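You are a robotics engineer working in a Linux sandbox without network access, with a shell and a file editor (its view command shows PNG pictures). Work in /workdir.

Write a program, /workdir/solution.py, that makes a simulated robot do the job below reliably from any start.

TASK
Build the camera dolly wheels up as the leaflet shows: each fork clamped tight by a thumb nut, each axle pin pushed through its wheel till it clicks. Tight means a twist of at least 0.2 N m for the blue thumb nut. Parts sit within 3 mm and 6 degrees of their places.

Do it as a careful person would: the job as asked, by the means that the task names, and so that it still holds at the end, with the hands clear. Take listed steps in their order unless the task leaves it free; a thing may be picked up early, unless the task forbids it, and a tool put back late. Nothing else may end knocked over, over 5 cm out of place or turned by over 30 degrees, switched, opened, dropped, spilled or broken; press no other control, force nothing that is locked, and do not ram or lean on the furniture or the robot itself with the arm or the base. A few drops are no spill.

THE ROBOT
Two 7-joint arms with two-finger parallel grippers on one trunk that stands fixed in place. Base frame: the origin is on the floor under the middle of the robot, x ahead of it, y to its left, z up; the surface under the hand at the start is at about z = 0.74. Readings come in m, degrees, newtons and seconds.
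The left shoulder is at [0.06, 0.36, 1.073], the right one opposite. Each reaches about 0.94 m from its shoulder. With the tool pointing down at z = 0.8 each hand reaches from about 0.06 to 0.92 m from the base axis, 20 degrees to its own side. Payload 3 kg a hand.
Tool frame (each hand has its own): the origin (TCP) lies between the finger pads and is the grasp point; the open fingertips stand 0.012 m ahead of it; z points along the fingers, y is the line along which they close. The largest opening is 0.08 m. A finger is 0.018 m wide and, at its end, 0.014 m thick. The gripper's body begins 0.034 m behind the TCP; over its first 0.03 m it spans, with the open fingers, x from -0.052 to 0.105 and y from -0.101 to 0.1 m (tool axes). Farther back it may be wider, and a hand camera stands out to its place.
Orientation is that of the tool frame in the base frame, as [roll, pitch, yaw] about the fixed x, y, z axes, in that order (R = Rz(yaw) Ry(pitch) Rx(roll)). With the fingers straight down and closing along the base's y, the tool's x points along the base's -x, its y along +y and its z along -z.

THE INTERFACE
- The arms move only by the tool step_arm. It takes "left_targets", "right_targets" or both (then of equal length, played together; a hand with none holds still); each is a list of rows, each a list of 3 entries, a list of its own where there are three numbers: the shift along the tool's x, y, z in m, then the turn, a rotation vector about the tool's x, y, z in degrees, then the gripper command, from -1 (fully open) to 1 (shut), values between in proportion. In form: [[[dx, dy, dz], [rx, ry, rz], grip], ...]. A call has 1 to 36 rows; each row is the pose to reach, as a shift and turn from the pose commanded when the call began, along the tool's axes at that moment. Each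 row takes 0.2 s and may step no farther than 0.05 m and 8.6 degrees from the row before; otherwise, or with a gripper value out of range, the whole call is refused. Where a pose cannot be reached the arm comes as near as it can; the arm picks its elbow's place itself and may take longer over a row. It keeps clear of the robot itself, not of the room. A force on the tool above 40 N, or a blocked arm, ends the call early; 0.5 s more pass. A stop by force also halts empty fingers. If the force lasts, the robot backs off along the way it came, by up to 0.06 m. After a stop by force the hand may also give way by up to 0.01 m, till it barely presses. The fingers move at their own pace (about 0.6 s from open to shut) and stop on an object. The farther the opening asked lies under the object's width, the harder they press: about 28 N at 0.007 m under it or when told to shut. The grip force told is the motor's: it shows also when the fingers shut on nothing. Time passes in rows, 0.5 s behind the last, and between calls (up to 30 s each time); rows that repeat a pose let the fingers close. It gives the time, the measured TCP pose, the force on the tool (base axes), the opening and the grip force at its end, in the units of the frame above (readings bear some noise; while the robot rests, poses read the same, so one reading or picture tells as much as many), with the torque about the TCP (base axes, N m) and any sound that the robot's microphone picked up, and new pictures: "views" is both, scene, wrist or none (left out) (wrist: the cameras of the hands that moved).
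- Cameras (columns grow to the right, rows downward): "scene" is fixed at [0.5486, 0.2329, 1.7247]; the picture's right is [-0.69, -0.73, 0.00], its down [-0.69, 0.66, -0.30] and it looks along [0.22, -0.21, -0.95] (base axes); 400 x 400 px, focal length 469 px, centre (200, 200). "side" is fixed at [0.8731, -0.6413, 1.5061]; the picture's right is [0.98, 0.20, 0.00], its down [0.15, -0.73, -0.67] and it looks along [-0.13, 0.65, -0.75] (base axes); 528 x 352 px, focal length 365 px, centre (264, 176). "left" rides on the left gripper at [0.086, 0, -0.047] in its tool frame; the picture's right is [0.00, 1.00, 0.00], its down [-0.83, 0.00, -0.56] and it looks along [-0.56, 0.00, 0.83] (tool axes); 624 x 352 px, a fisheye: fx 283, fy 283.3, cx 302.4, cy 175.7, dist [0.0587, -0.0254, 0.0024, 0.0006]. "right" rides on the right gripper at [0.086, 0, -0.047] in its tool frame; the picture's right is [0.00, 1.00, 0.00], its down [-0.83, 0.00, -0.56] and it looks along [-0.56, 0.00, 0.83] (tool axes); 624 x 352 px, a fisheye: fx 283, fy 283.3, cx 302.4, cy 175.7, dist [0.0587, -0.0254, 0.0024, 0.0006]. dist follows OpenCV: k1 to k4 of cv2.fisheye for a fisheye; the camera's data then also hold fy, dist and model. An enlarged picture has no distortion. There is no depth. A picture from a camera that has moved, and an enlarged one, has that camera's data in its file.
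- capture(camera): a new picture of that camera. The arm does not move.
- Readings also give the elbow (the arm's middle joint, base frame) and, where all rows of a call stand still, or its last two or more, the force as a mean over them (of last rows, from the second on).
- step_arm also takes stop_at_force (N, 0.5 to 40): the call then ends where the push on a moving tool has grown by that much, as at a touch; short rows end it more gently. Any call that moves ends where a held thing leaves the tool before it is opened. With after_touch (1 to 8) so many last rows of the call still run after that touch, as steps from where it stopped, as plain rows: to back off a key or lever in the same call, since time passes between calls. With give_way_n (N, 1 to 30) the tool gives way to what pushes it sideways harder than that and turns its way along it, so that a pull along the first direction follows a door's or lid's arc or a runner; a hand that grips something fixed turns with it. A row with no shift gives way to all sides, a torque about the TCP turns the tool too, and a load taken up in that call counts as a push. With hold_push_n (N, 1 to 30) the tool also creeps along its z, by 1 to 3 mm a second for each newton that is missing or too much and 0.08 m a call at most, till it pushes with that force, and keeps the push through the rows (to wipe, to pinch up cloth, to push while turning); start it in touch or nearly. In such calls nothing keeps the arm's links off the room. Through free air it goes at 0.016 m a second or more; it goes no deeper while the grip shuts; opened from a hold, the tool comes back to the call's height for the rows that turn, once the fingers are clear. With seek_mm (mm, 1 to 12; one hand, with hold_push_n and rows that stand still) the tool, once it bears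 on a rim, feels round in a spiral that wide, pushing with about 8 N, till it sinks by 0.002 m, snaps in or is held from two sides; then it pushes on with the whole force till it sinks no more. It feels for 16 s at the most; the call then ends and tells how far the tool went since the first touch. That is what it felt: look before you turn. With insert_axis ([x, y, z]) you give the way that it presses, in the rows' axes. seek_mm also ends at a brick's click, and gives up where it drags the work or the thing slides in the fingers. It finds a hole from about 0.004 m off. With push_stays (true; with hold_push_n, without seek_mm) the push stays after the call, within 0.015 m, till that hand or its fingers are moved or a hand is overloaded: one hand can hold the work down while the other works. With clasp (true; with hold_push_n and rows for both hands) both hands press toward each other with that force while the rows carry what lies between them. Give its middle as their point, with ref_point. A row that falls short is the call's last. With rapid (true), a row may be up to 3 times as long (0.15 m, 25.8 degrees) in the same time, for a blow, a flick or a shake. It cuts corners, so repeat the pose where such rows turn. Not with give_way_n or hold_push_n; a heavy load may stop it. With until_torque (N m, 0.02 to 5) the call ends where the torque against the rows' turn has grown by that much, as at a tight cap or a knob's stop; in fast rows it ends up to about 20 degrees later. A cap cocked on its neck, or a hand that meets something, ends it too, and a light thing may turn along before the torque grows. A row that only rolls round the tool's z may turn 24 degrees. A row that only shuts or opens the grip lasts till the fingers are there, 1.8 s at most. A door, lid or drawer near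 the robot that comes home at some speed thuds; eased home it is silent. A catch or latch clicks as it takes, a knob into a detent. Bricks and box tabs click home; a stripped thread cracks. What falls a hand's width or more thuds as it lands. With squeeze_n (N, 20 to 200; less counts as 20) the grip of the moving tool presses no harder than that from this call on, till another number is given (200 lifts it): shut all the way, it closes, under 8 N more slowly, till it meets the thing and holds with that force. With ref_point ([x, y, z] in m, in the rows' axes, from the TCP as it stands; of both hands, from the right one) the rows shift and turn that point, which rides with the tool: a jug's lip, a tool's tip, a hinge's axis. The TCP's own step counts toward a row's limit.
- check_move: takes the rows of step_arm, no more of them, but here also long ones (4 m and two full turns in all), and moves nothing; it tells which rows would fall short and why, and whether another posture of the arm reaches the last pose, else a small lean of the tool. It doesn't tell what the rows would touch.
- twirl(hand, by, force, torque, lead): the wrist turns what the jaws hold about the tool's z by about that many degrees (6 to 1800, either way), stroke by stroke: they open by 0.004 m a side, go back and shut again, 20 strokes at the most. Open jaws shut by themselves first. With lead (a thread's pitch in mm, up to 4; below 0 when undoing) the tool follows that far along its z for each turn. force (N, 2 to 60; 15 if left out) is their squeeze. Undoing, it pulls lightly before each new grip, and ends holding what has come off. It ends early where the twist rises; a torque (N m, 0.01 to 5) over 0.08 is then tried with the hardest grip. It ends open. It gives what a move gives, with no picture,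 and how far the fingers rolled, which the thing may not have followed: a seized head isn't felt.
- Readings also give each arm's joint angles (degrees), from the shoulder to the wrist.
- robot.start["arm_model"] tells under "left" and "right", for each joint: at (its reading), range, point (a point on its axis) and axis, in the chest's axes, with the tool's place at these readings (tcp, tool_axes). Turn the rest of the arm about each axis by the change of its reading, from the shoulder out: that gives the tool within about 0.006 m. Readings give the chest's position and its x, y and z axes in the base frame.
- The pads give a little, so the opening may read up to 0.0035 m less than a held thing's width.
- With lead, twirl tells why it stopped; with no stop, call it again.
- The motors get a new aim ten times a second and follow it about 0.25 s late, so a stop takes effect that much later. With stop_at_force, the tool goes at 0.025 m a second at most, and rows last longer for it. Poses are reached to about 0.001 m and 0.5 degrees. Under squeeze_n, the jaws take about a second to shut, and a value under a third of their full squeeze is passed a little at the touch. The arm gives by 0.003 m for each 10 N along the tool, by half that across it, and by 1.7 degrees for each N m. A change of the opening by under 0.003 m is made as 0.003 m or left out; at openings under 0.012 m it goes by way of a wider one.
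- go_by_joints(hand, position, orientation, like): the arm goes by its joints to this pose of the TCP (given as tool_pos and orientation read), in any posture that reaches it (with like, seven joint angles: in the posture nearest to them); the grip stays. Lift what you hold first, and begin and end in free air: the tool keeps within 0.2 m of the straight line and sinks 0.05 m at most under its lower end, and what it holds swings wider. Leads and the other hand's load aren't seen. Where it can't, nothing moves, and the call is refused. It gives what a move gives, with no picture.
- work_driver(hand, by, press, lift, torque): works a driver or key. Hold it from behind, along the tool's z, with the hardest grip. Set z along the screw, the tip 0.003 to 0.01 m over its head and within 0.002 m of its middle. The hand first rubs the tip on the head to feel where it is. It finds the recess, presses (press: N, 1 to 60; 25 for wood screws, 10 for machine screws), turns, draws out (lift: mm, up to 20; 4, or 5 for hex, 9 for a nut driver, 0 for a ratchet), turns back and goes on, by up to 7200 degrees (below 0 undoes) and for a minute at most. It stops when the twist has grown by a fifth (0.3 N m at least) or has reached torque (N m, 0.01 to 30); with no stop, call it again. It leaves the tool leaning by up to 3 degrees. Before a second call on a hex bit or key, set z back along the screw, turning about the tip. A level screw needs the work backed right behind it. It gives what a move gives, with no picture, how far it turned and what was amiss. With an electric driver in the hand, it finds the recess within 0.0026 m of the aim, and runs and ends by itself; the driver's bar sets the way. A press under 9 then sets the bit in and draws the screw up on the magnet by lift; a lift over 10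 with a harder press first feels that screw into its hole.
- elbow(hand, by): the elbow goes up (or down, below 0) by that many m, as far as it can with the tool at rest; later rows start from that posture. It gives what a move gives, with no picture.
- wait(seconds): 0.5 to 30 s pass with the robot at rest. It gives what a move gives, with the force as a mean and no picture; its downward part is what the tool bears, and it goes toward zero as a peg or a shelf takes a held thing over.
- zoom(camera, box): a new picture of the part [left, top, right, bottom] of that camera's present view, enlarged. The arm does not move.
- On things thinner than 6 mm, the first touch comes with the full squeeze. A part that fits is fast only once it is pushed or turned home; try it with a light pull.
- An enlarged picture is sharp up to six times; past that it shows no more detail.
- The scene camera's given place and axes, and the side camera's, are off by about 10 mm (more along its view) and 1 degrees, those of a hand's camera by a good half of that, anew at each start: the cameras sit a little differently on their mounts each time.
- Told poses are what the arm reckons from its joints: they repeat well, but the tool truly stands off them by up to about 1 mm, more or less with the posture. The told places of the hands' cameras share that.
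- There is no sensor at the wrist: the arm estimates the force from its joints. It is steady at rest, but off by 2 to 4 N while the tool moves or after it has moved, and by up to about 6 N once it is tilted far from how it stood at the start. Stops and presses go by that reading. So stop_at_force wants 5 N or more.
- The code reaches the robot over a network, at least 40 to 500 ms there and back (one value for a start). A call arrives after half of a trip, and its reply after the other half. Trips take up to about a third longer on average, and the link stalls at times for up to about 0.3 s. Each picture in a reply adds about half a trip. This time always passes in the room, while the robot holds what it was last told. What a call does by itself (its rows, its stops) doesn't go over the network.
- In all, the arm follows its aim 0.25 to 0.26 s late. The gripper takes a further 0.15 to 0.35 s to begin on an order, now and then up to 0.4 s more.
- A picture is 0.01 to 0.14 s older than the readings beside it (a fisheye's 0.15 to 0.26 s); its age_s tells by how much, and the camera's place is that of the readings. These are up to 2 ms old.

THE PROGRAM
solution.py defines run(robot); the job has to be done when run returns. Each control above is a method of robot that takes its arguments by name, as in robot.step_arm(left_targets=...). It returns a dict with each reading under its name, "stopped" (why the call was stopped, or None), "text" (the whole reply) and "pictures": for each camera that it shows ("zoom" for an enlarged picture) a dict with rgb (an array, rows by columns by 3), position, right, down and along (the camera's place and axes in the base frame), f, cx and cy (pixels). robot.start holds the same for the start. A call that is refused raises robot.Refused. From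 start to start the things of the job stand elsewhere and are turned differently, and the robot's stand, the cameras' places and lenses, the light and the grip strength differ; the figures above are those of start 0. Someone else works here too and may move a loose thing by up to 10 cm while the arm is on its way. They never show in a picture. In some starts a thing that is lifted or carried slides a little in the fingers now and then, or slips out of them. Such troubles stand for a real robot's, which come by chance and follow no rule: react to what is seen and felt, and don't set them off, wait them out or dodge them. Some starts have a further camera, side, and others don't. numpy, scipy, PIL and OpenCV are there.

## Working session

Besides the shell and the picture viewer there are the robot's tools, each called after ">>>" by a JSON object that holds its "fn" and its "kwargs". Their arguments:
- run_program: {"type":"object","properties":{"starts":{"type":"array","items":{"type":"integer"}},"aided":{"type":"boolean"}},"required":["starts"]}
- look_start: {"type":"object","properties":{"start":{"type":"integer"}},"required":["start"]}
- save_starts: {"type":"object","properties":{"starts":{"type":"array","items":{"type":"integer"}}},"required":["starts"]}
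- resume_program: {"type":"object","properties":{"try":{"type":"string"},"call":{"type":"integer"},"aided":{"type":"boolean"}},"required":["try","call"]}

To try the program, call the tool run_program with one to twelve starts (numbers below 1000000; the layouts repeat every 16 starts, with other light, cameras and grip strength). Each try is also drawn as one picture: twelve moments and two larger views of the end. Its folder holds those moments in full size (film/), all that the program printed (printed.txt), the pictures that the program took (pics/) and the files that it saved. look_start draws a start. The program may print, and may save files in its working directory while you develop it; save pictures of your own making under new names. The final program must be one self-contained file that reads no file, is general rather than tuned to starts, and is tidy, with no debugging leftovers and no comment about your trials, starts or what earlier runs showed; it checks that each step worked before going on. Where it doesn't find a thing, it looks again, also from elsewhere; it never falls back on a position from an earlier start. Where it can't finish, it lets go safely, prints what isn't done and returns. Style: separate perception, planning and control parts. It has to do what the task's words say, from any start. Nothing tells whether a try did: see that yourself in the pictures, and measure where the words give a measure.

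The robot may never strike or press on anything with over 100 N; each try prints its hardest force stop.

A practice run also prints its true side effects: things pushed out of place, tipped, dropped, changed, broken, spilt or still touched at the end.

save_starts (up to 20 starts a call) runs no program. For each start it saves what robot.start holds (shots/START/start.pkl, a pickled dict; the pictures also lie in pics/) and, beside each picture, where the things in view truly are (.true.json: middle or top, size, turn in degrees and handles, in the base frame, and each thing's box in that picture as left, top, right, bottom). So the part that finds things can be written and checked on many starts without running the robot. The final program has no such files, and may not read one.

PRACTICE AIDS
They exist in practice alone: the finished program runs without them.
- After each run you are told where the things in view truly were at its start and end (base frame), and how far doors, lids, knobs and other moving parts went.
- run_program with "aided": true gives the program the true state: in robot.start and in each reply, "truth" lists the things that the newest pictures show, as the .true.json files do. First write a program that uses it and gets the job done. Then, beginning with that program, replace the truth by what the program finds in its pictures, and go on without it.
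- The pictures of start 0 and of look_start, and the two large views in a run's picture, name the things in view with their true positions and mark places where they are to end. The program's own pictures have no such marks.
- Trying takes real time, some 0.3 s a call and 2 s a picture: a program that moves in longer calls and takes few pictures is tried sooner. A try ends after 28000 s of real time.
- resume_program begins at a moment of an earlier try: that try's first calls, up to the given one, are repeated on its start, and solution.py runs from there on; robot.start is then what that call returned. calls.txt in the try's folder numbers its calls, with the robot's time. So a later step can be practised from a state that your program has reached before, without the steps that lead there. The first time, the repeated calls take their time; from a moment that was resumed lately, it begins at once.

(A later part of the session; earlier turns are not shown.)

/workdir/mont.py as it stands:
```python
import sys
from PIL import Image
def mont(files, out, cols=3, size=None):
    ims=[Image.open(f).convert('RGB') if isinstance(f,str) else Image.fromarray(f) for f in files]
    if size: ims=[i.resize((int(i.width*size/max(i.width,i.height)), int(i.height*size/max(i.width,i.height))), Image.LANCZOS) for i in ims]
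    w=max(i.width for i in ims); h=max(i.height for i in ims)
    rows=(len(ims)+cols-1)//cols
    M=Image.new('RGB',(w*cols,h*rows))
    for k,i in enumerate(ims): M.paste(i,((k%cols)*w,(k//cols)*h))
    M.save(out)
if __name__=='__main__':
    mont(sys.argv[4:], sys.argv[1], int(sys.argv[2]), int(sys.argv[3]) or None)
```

```bash
cd /workdir && cat src/50_job.py
```

```text
# ----------------------------------------------------------------------------------------------
# The job
# ----------------------------------------------------------------------------------------------

TOUCH_N = 8.0
PITCH = 1.25
TIGHT_NM = 0.22
STATIONS = {"left": (270.0, 20.0), "right": (-330.0, -80.0)}
CALIBRATION_VIEWS = ((0, 0, 150), (90, -25, 240), (180, 0, 150), (100, 10, 170), (20, -25, 200))


class Job:
    def __init__(self, robot):
        self.arms = [Arm(robot, side) for side in ("left", "right")]
        self.active = None
        self.bench = Bench()

    # Moving in and out

    def park(self, arm):
        arm.travel(tool_pose((520, 400 * arm.reach.sign, 960), 0), height=900)

    def use(self, arm):
        if self.active not in (None, arm):
            self.park(self.active)
        self.active = arm
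        return arm

    # Finding things

    def overview(self, arm, variant=0):
        """Wide views of an arm's half of the table; each variant looks from somewhere else."""
        x, aside, heading, lean = ((745, 0, 0, -14), (700, 50, 60, -8), (790, -40, -35, -5))[variant % 3]
        self.use(arm)
        views = []
        for y in STATIONS[arm.side]:
            point = np.array([x, y + aside * arm.reach.sign, TABLE_Z])
            arm.travel(arm.aimed(point, 340, -arm.reach.sign * heading, lean))
            views.append(arm.look(point, 200))
        return views

    def note_deck(self, views):
        score, deck = max((found for view in views for found in detect(view, "deck", count=2)), key=lambda item: item[0],
                          default=(0, None))
        if score >= 0.3:
            before = 90 if self.bench.deck is None else yaw_of(self.bench.deck)
            flip = 180 * (abs(wrapped(yaw_of(deck) - before)) > 90)
            self.bench.deck = pose((*deck[:2, 3], TABLE_Z), yaw_of(deck) + flip)
        return score >= 0.3

    def note_parts(self, views, kind):
        """Renews the list of a kind's loose parts as far as the views reach."""
        bench = self.bench
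        mounted = [bench.seat(site, kind) for site in bench.sites if kind in site.parts]
        found = [item for view in views for item in detect(view, kind) if item[0] >= SEEN]
        found += [(0.0, part) for part in bench.loose[kind] if all(shown_share(view, kind, part) < 0.9 for view in views)]
        found = [item for item in found if not any(overlap(kind, item[1], seat) for seat in mounted)]
        found = leaders(found, len(bench.sites) - len(mounted), lambda first, second: overlap(kind, first, second))
        bench.loose[kind] = [pose((*part[:2, 3], TABLE_Z + REST_Z[kind]), yaw_of(part)) for _, part in found]

    def calibrate(self, arm, fork):
        """Finds how the hand's camera is mounted, from a fork seen from several sides."""
        sightings = []
        for heading, lean, distance in CALIBRATION_VIEWS:
            point = middle("fork", fork)
            tool = arm.aimed(point, distance, -arm.reach.sign * heading, lean)
            if not arm.reach.allows(tool):
                continue
            arm.travel(tool, height=830)
            view = arm.look(point, 65)
            score, seen = relocate(view, "fork", fork, FREELY, slack=18)
            if score >= 0.5:
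                sightings.append((view, seen))
                arm.mount, fork, misfit = solve_mount(sightings)
                if misfit > 0.6:
                    break
        if len(sightings) < 4 or misfit > 0.6:
            arm.mount = NOMINAL_MOUNT
            return False
        return True

    def prepare(self):
        for arm in self.arms:
            self.park(arm)
        views = []
        for arm in self.arms:
            for variant in range(4):
                own = self.overview(arm, variant)
                forks = [fork for view in own for score, fork in detect(view, "fork", LOOSELY) if score >= 0.5]
                forks.sort(key=lambda fork: abs(middle("fork", fork)[1] - 150 * arm.reach.sign))
                if forks and self.calibrate(arm, forks[min(variant // 2, len(forks) - 1)]):
                    break
            else:
                raise Mishap(f"the {arm.side} camera could not be calibrated")
            for view in own:
                view.remount(arm.mount)
            views += own
        if not self.note_deck(views):
            self.find_deck(self.active)
        for kind in STEPS:
            self.note_parts(views, kind)
        self.bench.mark_racks()

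    def find_deck(self, arm):
        self.use(arm)
        point = np.array([760.0, -30.0, TABLE_Z]) if self.bench.deck is None else self.bench.deck[:3, 3]
        for heading, lean, distance in ((0, -10, 330), (60, 0, 330), (-30, 0, 380), (30, -5, 400)):
            tool = arm.aimed(point, distance, -arm.reach.sign * heading, lean)
            if arm.reach.allows(tool):
                arm.travel(tool)
                if self.note_deck([arm.look(point, 220)]):
                    return
        raise Mishap("the deck was not found")

    def locate_site(self, view, site):
        """Renews the deck's pose from a close view of one of its sites."""
        bench, seat = self.bench, self.bench.seat(site)
        if site.parts:
            view.blockers += [(SHAPES[kind], bench.seat(site, kind)) for kind in site.parts[1:]]
            score, fork = relocate(view, "fork", seat)
            deck = fork @ inverse(site.offset)
            del view.blockers[len(view.blockers) + 1 - len(site.parts):]
        else:
            score, deck = relocate(view, "deck", bench.deck, pivot=seat[:3, 3])
        if score < SEEN:
            return False
        stud = apply(deck, site.offset[:3, 3])
        bench.deck = pose(stud, yaw_of(deck)) @ pose(-site.offset[:3, 3])
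        return True

    def inspect(self, arm, site, kind, axis, travel):
        """Looks down on a site; the step by which a part that is being mounted lies from its seat."""
        bench = self.bench
        tools = [bench.seat(site) @ tool_pose((35, -15 * np.sign(heading), 95), heading) for heading in (90, -90)]
        tools = sorted(filter(arm.reach.allows, tools), key=lambda tool: abs(arm.reach.roll(tool) - arm.reach.roll(arm.tool)))
        for tool in tools:
            arm.travel(tool, height=0)
            view = arm.look(apply(bench.seat(site), (40, 0, 22)), 70)
            view.blockers.append((SHAPES[kind], bench.seat(site, kind)))
            if self.locate_site(view, site):
                view.blockers[1:] = [(SHAPES[other], bench.seat(site, other)) for other in site.parts]
                score, step = along_its_way(view, kind, bench.seat(site, kind), axis, travel)
                if score >= SEEN and coloured_share(view, kind, nudged(bench.seat(site, kind), step)) > 0.2:
                    return step
        raise Mishap(f"no {kind} is seen at the {site.name} site")

    # Taking and bringing a part

    def fetch(self, arm, kind, part, site):
        """Takes a loose part up; the tool's pose on it."""
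        bench, seat = self.bench, self.bench.seat(site, kind)
        bench.forget(kind, part)
        obstacles = bench.obstacles()
        arm.jaws(OPENINGS[kind])
        for _ in range(3):
            options = [option for option in grasps(arm.reach, kind, part, obstacles) if placings(arm.reach, kind, seat, option[2])]
            if not options:
                raise Mishap(f"a {kind} lies out of reach")
            _, tool, grip = min(options, key=lambda option: option[0])
            arm.travel(tool @ pose(-LOOK_HEIGHT * Z), height=840)
            view = arm.look(middle(kind, part), RADII[kind] + 20)
            score, seen = relocate(view, kind, part)
            if score < SEEN or coloured_share(view, kind, seen) < 0.2:
                raise Mishap(f"a {kind} is no longer where it was")
            seen = pose(seen[:3, 3], yaw_of(part if kind == "nut" else seen))
            tool, moved, part = seen @ inverse(part) @ tool, difference(part, seen), seen
            if np.linalg.norm(moved[:3]) < 8 and abs(moved[5]) < 8:
                break
        arm.move(tool @ pose(-28 * Z))
        if arm.feel(tool, TOUCH_N) > 3:
            raise Mishap(f"the fingers met something on the way to a {kind}")
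        arm.jaws(0)
        if abs(arm.width - WIDTHS[kind]) > 3:
            raise Mishap(f"the fingers missed a {kind}")
        arm.lift(32)
        return grip

    def bring(self, arm, kind, site, grip):
        """Carries the held part near its site and looks at both; the tool's pose that would seat the part."""
        bench = self.bench
        for _ in range(3):
            options = placings(arm.reach, kind, bench.seat(site, kind), grip)
            if not options:
                raise Mishap(f"the {site.name} site is out of reach")
            spin = pose(yaw=min(options)[1])
            arm.travel(bench.seat(site, kind) @ spin @ grip @ pose(HOVERS[kind]), height={"wheel": 862}.get(kind, 830))
            view = arm.look((apply(bench.seat(site), (35, 0, 10)) + middle(kind, arm.tool @ inverse(grip))) / 2, 75)
            score, part = held_pose(view, kind, arm.tool @ inverse(grip))
            if score < SEEN - 0.1 or abs(arm.width - WIDTHS[kind]) > 3:
                raise Mishap(f"the {kind} does not sit in the fingers")
            grip = inverse(part) @ arm.tool
            view.blockers.append((SHAPES[kind], part))
            if self.locate_site(view, site):
                return bench.seat(site, kind) @ spin @ grip
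            self.find_deck(arm)
        raise Mishap(f"the {site.name} site was not seen")

    def set_down(self, arm, kind, tool, start, allowance):
        """Lowers the held part from a height till it bears, which it must do near its seat."""
        arm.move(shifted(tool, (start + 6) * Z))
        arm.move(shifted(tool, start * Z))
        arm.feel(shifted(tool, -4 * Z), TOUCH_N)
        return arm.tool[2, 3] - tool[2, 3] < allowance

    def place(self, arm, kind, site, grip, start, allowance):
        for _ in range(3):
            tool = self.bring(arm, kind, site, grip)
            if self.set_down(arm, kind, tool, start, allowance):
                return tool
            arm.move(shifted(tool, (start + 6) * Z))
        raise Mishap(f"the {kind} does not go into its seat at the {site.name} site")

    def release(self, arm, kind):
        arm.jaws(WIDTHS[kind] + 12)
        arm.lift(40)

    # The leaflet's steps

    def mount_fork(self, arm, site, grip):
        self.place(arm, "fork", site, grip, STUD_HEIGHT + 2, 1.8)
        self.release(arm, "fork")
        seat = self.bench.seat(site)
        score, fork = relocate(arm.look(middle("fork", seat), 60), "fork", seat, FREELY)
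        step = difference(seat, fork)
        if score < SEEN or abs(step[2]) > 2 or np.abs(step[3:5]).max() > 2.5 or np.abs(step[:2]).max() > 6:
            raise Mishap(f"the fork is not seated at the {site.name} site")

    def stroke(self, arm, sink, **options):
        """Turns the hand clockwise as far as the wrist goes, following the thread down; the angle turned."""
        angle = ROLL_SPAN + arm.reach.sign * (arm.wrist - ROLL_MIDDLE)
        count, before = int(np.ceil(angle / 22)), arm.wrist
        steps = [np.array([0, 0, min(sink, PITCH * angle / 360), 0, 0, angle]) * (k + 1) / count for k in range(count)]
        arm.play(steps, **options)
        return abs(arm.wrist - before)

    def wind_back(self, arm):
        angle = ROLL_SPAN - arm.reach.sign * (arm.wrist - ROLL_MIDDLE)
        count = int(np.ceil(angle / 22))
        arm.play([np.array([0, 0, 0, 0, 0, -angle]) * (k + 1) / count for k in range(count)])

    def mount_nut(self, arm, site, grip):
        bench, way = self.bench, STUD_HEIGHT - PLATE_TOP
        for _ in range(3):
            tool = shifted(self.bring(arm, "nut", site, grip), way * Z)
            if self.set_down(arm, "nut", tool, 3, 1.8):
                break
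        stud, start = pose(bench.seat(site)[:3, 3]), shifted(arm.tool, -1.5 * Z)
        angle = ROLL_SPAN + arm.reach.sign * (arm.wrist - ROLL_MIDDLE)
        arm.follow([start] + [stud @ pose(-PITCH * a / 360 * Z, -a) @ inverse(stud) @ start for a in np.arange(7.5, angle, 7.5)])
        self.release(arm, "nut")
        for _ in range(4):
            height = self.inspect(arm, site, "nut", Z, way)[2]
            self.turn_nut(arm, site, height)
            height = self.inspect(arm, site, "nut", Z, way)[2]
            if height < 1.2:
                return
        raise Mishap(f"the nut at the {site.name} site does not run down")

    def turn_nut(self, arm, site, height):
        """Runs a nut down from a height over its seat and tightens it."""
        place = apply(self.bench.seat(site, "nut") @ GRIPS["nut"][0], (0, 0, 0))
        heading = arm.reach.middle_heading(pose(place)) + ROLL_SPAN - 5
        arm.jaws(WIDTHS["nut"] + 10)
        arm.travel(tool_pose(place + 32 * Z, heading), height=0)
        for k in range(int(np.ceil(height / PITCH * 360 / 290)) + 2):
            if k:
                self.wind_back(arm)
            if arm.feel(tool_pose(place + max(height, 0.5) * Z, heading_of(arm.tool)), TOUCH_N) > 3:
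                raise Mishap("the fingers met something on the way to a nut")
            arm.jaws(0)
            if abs(arm.width - WIDTHS["nut"]) > 3:
                raise Mishap("the fingers missed a nut")
            height -= PITCH * self.stroke(arm, max(height, 0)) / 360
            arm.jaws(WIDTHS["nut"] + 9)
        arm.lift(40)

    def mount_wheel(self, arm, site, grip):
        self.place(arm, "wheel", site, grip, FORK_TOP + WHEEL_RADIUS - AXLE_Z + 2, 5)
        self.release(arm, "wheel")
        step = self.inspect(arm, site, "wheel", Z, 4)
        if np.abs(step[:3]).max() > 3:
            raise Mishap(f"the wheel does not lie in its fork at the {site.name} site")

    def mount_pin(self, arm, site, grip):
        bench = self.bench
        tool = self.bring(arm, "pin", site, grip)
        outward = bench.seat(site)[:3, 0]
        start = shifted(tool, (PIN_SHAFT + 10) * outward)
        arm.move(shifted(start, 45 * Z), start)
        arm.move(shifted(tool, (PIN_SHAFT + 3) * outward))
        arm.feel(shifted(tool, (PIN_SHAFT - 22) * outward), 15)
        self.release(arm, "pin")
        for _ in range(3):
            proud = self.inspect(arm, site, "pin", X, 26)[0]
            if proud < 1.0:
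                return
            self.squeeze_pin(arm, site, proud)
        raise Mishap(f"the pin at the {site.name} site does not click home")

    def squeeze_pin(self, arm, site, proud):
        """Presses a pin home between one finger on its head and one behind the fork."""
        seat = self.bench.seat(site)
        heading = wrapped(heading_of(arm.tool) - yaw_of(seat))
        tool = seat @ tool_pose(((WALLS[0][0] + WALLS[1][1] + PIN_HEAD + proud) / 2, 0, AXLE_Z + 15.5), 90 * np.sign(heading))
        arm.jaws(FULL_OPENING)
        arm.move(shifted(tool, 25 * Z))
        if arm.feel(tool, TOUCH_N) > 3:
            raise Mishap("the fingers met something on the way to a pin")
        arm.grip = 1.0
        arm.follow([shifted(arm.tool, -share * proud / 2 * seat[:3, 0]) for share in (0, 0, 0.3, 0.6, 1, 1, 1, 1)])
        arm.jaws(0)
        arm.jaws(64)
        arm.lift(30)

    def draw_deck(self, arm, site, shift):
        """Pulls the deck over the table by one of its studs."""
        bench = self.bench
        self.use(arm)
        tools = [bench.seat(site) @ tool_pose((0, 0, 17.5), heading) for heading in (0, 180)]
        tools = [tool for tool in tools if arm.reach.allows(tool, shifted(tool, shift))]
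        spin = inverse(bench.seat(site)) @ min(tools, key=lambda tool: abs(arm.reach.roll(tool)))
        arm.jaws(26)
        arm.travel(bench.seat(site) @ spin @ pose(-LOOK_HEIGHT * Z), height=830)
        if not self.locate_site(arm.look(apply(bench.seat(site), (25, 0, 10)), 75), site):
            raise Mishap("the deck is no longer where it was")
        tool = bench.seat(site) @ spin
        arm.move(shifted(tool, 14 * Z))
        arm.feel(tool, TOUCH_N)
        arm.jaws(0)
        if abs(arm.width - 8) > 3:
            raise Mishap("the fingers missed a stud")
        start = arm.tool
        arm.move(shifted(start, shift + 2 * unit(shift)), stride=10)
        bench.deck = dragged(bench.deck, site.offset[:3, 3], shift[:2])[-1]
        arm.jaws(22)
        arm.lift(40)
        self.find_deck(arm)

    # The whole

    def advance(self, kind):
        bench = self.bench
        move = next_move(bench, self.arms, kind, self.active)
        if move:
            arm, part, site = move
            grip = self.fetch(self.use(arm), kind, part, site)
            getattr(self, "mount_" + kind)(arm, site, grip)
            site.parts.append(kind)
            return
        reaches = [arm.reach for arm in self.arms]
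        if max(site_excess(bench.deck, site, reaches) for site in bench.due(kind)) > -3:
            pull = next_drag(bench, self.arms, kind)
            if pull:
                return self.draw_deck(*pull)
        raise Mishap(f"no {kind} is at hand")

    def recover(self, kind, variant):
        arm = self.active
        arm.jaws(max(arm.width + 12, 30))
        arm.lift(max(0, 860 - arm.tool[2, 3]))
        views = self.overview(arm, variant)
        self.note_deck(views)
        self.note_parts(views, kind)
        if len(self.bench.loose[kind]) < len(self.bench.due(kind)):
            self.note_parts(views + self.overview(self.arms[1 - self.arms.index(arm)], variant), kind)

    def build(self):
        self.prepare()
        for kind in STEPS:
            mishaps = 0
            while self.bench.due(kind) and mishaps < 4:
                try:
                    self.advance(kind)
                except Mishap as mishap:
                    print(f"Looking again: {mishap}.")
                    self.recover(kind, mishaps)
                    mishaps += 1


def run(robot):
    job = Job(robot)
    try:
        job.build()
    except Mishap as mishap:
        print(f"Giving up: {mishap}.")
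    for arm in job.arms:
        job.park(arm)
    for site in job.bench.sites:
        missing = [kind for kind in STEPS if kind not in site.parts]
        if missing:
            print(f"Not done at the {site.name} site: {', '.join(missing)}.")
```

```bash
cd /workdir && cat build.sh dev/wrapper.py dev/harness.py dev/pv.py
```

```text
#!/bin/bash
cd /workdir; cat src/[0-9]*.py > dev/sol.py; [ "$1" = "-f" ] && cp dev/sol.py solution.py; true
import sys; sys.path.insert(0,'/workdir/dev')
import harness
def run(robot): harness.go(robot)
"""Development wrapper: logs calls, fits and overlays of the program in dev/sol.py."""
import sys,time,pickle,os,traceback; sys.path.insert(0,'/workdir/dev'); sys.path.insert(0,'/workdir')
import numpy as np, cv2
np.set_printoptions(precision=1,suppress=True,linewidth=200)
def install(S, robot):
    from pv import draw
    log=open('log.txt','w'); st=dict(t=0,n=0,pic=0,t0=time.time()); recs=[]
    def L(*a): print('%6.1f #%d'%(st['t'],st['n']),*a,file=log,flush=True)
    class R:
        start=robot.start; Refused=robot.Refused
        def __getattr__(s,name):
            f=getattr(robot,name)
            def call(**kw):
                r=f(**kw); st['n']+=1; st['t']=r.get('time_s',st['t'])
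                if 'truth' in r: st['truth']=r['truth']
                if name!='zoom':
                    h='left' if 'left_targets' in kw or kw.get('hand')=='left' else 'right'; rows=kw.get(h+'_targets',[])
                    extra=[l for l in r['text'].split('\n') if not l.startswith(('right_','left_','chest','time_s'))]
                    L('   ',name,h[0],len(rows),{k:v for k,v in kw.items() if k not in('views','left_targets','right_targets')} or '',np.array(r[h+'_tool_pos'])*1000,'hd %.1f'%((r[h+'_orientation'][2])%360-180),'F',r[h+'_force'],'Tz',r[h+'_wrist_torque'][2],'w %.1f/%.0f'%(r[h+'_width']*1000,r[h+'_grasp_force']),'j7',r[h+'_joint angles'][6],r['stopped'] or '',extra or '')
                return r
            return call
    os.makedirs('ov',exist_ok=True)
    look=S.Arm.look
    def look2(s,*a,**k):
        v=look(s,*a,**k); st['pic']+=1; v.idx=st['pic']; v.items=[]; v.mount=s.mount; v.width=s.width
        cv2.imwrite('ov/%03d.png'%v.idx,v.rgb[...,::-1]); L('look',v.idx); return v
    S.Arm.look=look2
    def wrap(name):
        f=getattr(S,name)
        def g(view,kind,*a,**k):
            t=time.time(); r=f(view,kind,*a,**k)
            if name=='detect':
                L(name,view.idx,kind,'%.1fs'%(time.time()-t),' '.join('%.2f%s/%d'%(s,S.middle(kind,x)[:2],S.yaw_of(x)) for s,x in r)); new=[x for s,x in r if s>.3]
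            elif name=='along_its_way':
                L(name,view.idx,kind,'%.2f'%r[0],r[1]); new=[S.nudged(a[0],r[1])]
            else:
                L(name,view.idx,kind,'%.2f'%r[0],S.difference(a[0],r[1]),'at',r[1][:3,3],'%.1f'%S.yaw_of(r[1]),'col %.2f'%S.coloured_share(view,kind,r[1])); new=[r[1]]
            recs.append(dict(name=name,idx=view.idx,kind=kind,args=a,kw=k,result=r,lens={k:v for k,v in view.lens.items() if k!='rgb'},tool=view.tool,camera=view.camera,width=view.width,
                blockers=[([k for k,s in S.SHAPES.items() if s is sh][0],fr) for sh,fr in view.blockers[1:]]))
            im=draw(view,[(S.SHAPES[kind],x) for x in new],base=getattr(view,'im',None),first=len(view.items)); view.items+=new; view.im=im
            cv2.imwrite('ov/%03d.jpg'%view.idx,im[...,::-1]); return r
        setattr(S,name,g)
    for n in('detect','relocate','held_pose','along_its_way'): wrap(n)
    sm=S.solve_mount
    def sm2(x):
        r=sm(x); L('mount',np.round(S.difference(S.NOMINAL_MOUNT,r[0]),2).tolist(),'%.2f'%r[2]); return r
    S.solve_mount=sm2
    def trace(name):
        f=getattr(S.Job,name)
        def g(s,*a,**k):
            L('==',name,*[getattr(x,'side',getattr(x,'name',x if isinstance(x,(str,int,float)) or (isinstance(x,np.ndarray) and x.ndim==1) else '')) for x in a])
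            st['job']=s
            try: return f(s,*a,**k)
            except S.Mishap as e: L('!!',name,e); raise
        setattr(S.Job,name,g)
    for n in dir(S.Job):
        if not n.startswith('_') and n not in('use','stroke','wind_back','release','park','locate_site'): trace(n)
    def done():
        L('END real %.0fs pics %d'%(time.time()-st['t0'],st['pic'])); pickle.dump(recs,open('recs.pkl','wb'))
    return R(),done
def go(robot,main=None):
    import sol as S
    r,done=install(S,robot)
    try: (main or S.run)(r)
    finally: done()
import sys,pickle,importlib; sys.path.insert(0,'/workdir'); sys.path.insert(0,'/workdir/dev')
import numpy as np, cv2
import sol as S
from sol import *
from mont import mont
np.set_printoptions(precision=1 if 'harness' in sys.modules else 2,suppress=True,linewidth=170)
def toolof(read,h):
    return pose(np.array(read[h+'_tool_pos'])*1000,rotation=Rotation.from_euler('xyz',read[h+'_orientation'],degrees=True).as_matrix())
def views(run,mount,idx=None):
    L=pickle.load(open('/workdir/runs/%s/log.pkl'%run,'rb'))
    return [View(e['pic'],toolof(e['read'],e['cam']),mount,e['read'][e['cam']+'_width']*1000) for k,e in enumerate(L) if idx is None or k in idx]
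def draw(view,items,up=1,base=None,first=0):
    im=np.ascontiguousarray(view.rgb.copy() if base is None else base)
    if up>1: im=cv2.resize(im,None,fx=up,fy=up,interpolation=cv2.INTER_CUBIC)
    for k,(shape,frame) in enumerate(items,first):
        _,px,n=view.outline(shape,frame)
        for p,m in zip(px,n):
            p=(p+0.5)*up-0.5; t=np.array([-m[1],m[0]])*3
            cv2.line(im,tuple(np.rint((p-t)*16).astype(int)),tuple(np.rint((p+t)*16).astype(int)),[(255,0,255),(0,255,255),(255,255,0)][k%3],1,cv2.LINE_AA,4)
    return im
M0=nudged(NOMINAL_MOUNT,np.array([7.3,3.4,-3.3,.11,-.26,-.34]))
```

```bash
cd /workdir && ls runs/016_start16 && wc runs/016_start16/log.txt && grep -n -E '^(==|!!)|heard|left the tool|stopped' runs/016_start16/log.txt | cut -c1-170 | head -150
```

```text
calls.txt
film
film.png
log.txt
ov
pics
printed.txt
recs.pkl
solution.py
   892  20722 112965 runs/016_start16/log.txt
107: 124.2 #43     step_arm r 6 {'stop_at_force': 8.0} [ 706.5 -124.   778. ] hd -21.4 F [1.3, -1.6, 0.4] Tz 0.04 w 29.9/42 j7 39.4 stopped in row 6 (right hand): the for
123: 144.4 #55     step_arm l 4  [611.1  57.2 802.7] hd -173.9 F [2.1, 0.1, -0.8] Tz -0.09 w 0.0/32 j7 -133.9 stopped in row 4 (left hand): the held thing left the tool; 
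124: 144.4 #55 !! fetch the left arm was stopped: stopped in row 4 (left hand): the held thing left the tool; the commanded pose is now the measured one
125: 144.4 #55 !! advance the left arm was stopped: stopped in row 4 (left hand): the held thing left the tool; the commanded pose is now the measured one
162: 196.2 #75     step_arm l 6 {'stop_at_force': 8.0} [783.5  71.9 789.7] hd 158.2 F [0.6, -0.1, -1.1] Tz 0.06 w 29.9/42 j7 -170.8 stopped in row 3 (left hand): the forc
172: 203.0 #81     step_arm l 6 {'stop_at_force': 8.0} [783.6  72.2 779.3] hd 158.0 F [0.3, -0.1, -1.9] Tz -0.04 w 29.9/42 j7 -171.1 stopped in row 6 (left hand): the for
198: 232.5 #97     step_arm r 16  [ 776.7 -149.7  887.2] hd 127.3 F [-0.1, -1.6, 0.0] Tz -0.04 w 0.0/30 j7 -110.0 stopped in row 7 (right hand): the held thing left the t
199: 232.5 #97 !! find_deck the right arm was stopped: stopped in row 7 (right hand): the held thing left the tool; the commanded pose is now the measured one
200: 232.5 #97 !! bring the right arm was stopped: stopped in row 7 (right hand): the held thing left the tool; the commanded pose is now the measured one
201: 232.5 #97 !! place the right arm was stopped: stopped in row 7 (right hand): the held thing left the tool; the commanded pose is now the measured one
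202: 232.5 #97 !! mount_fork the right arm was stopped: stopped in row 7 (right hand): the held thing left the tool; the commanded pose is now the measured one
203: 232.5 #97 !! advance the right arm was stopped: stopped in row 7 (right hand): the held thing left the tool; the commanded pose is now the measured one
290: 367.0 #142     step_arm l 6 {'stop_at_force': 8.0} [705.5  29.8 789.7] hd 13.5 F [0.2, 1.5, -0.1] Tz 0.01 w 29.9/42 j7 36.5 stopped in row 3 (left hand): the force o
300: 373.9 #148     step_arm l 6 {'stop_at_force': 8.0} [706.9  28.  777.3] hd 14.5 F [1.1, -0.3, 0.0] Tz 0.11 w 29.9/42 j7 37.5 stopped in row 6 (left hand): the force o
463: 626.6 #258     step_arm l 3 {'stop_at_force': 8.0} [603.8 -57.1 777. ] hd 12.9 F [0.4, 1.1, 0.4] Tz 0.07 w 25.0/42 j7 45.7 stopped in row 3 (left hand): the force on
664: 962.2 #424     step_arm l 15  [615.7   3.5 851.6] hd 11.3 F [0.3, -1.7, -0.5] Tz -0.02 w 0.0/32 j7 44.8 stopped in row 14 (left hand): the held thing left the tool; 
665: 962.2 #424 !! bring the left arm was stopped: stopped in row 14 (left hand): the held thing left the tool; the commanded pose is now the measured one
666: 962.2 #424 !! place the left arm was stopped: stopped in row 14 (left hand): the held thing left the tool; the commanded pose is now the measured one
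667: 962.2 #424 !! mount_wheel the left arm was stopped: stopped in row 14 (left hand): the held thing left the tool; the commanded pose is now the measured one
668: 962.2 #424 !! advance the left arm was stopped: stopped in row 14 (left hand): the held thing left the tool; the commanded pose is now the measured one
703: 993.7 #442     step_arm l 11 {'stop_at_force': 8.0} [592.6   3.6 801.4] hd 10.9 F [0.4, 0.3, -0.2] Tz 0.06 w 17.7/42 j7 45.7 stopped in row 11 (left hand): the force
762:1051.1 #477     step_arm r 12 {'stop_at_force': 8.0} [ 631.7 -205.   803.7] hd 12.0 F [1.0, -0.9, 0.8] Tz 0.19 w 17.4/42 j7 -12.4 stopped in row 12 (right hand): the 
800:1094.2 #501     step_arm r 9  [ 634.2 -217.7  796.2] hd -168.3 F [0.9, -7.7, 0.3] Tz 0.33 w 47.1/42 j7 -171.7  ["right joints allow a turn about the tool's z of: [330
841:1145.4 #528     step_arm l 9  [589.   10.3 796.2] hd -168.6 F [-3.6, 10.3, 5.6] Tz -0.09 w 47.1/42 j7 -116.2  ["left joints allow a turn about the tool's z of: [110.0
880:1190.4 #553     step_arm l 9  [708.2  34.9 795.8] hd -168.9 F [-1.9, 5.2, 1.4] Tz -0.15 w 47.1/42 j7 -127.4  ["left joints allow a turn about the tool's z of: [90.0, 
```

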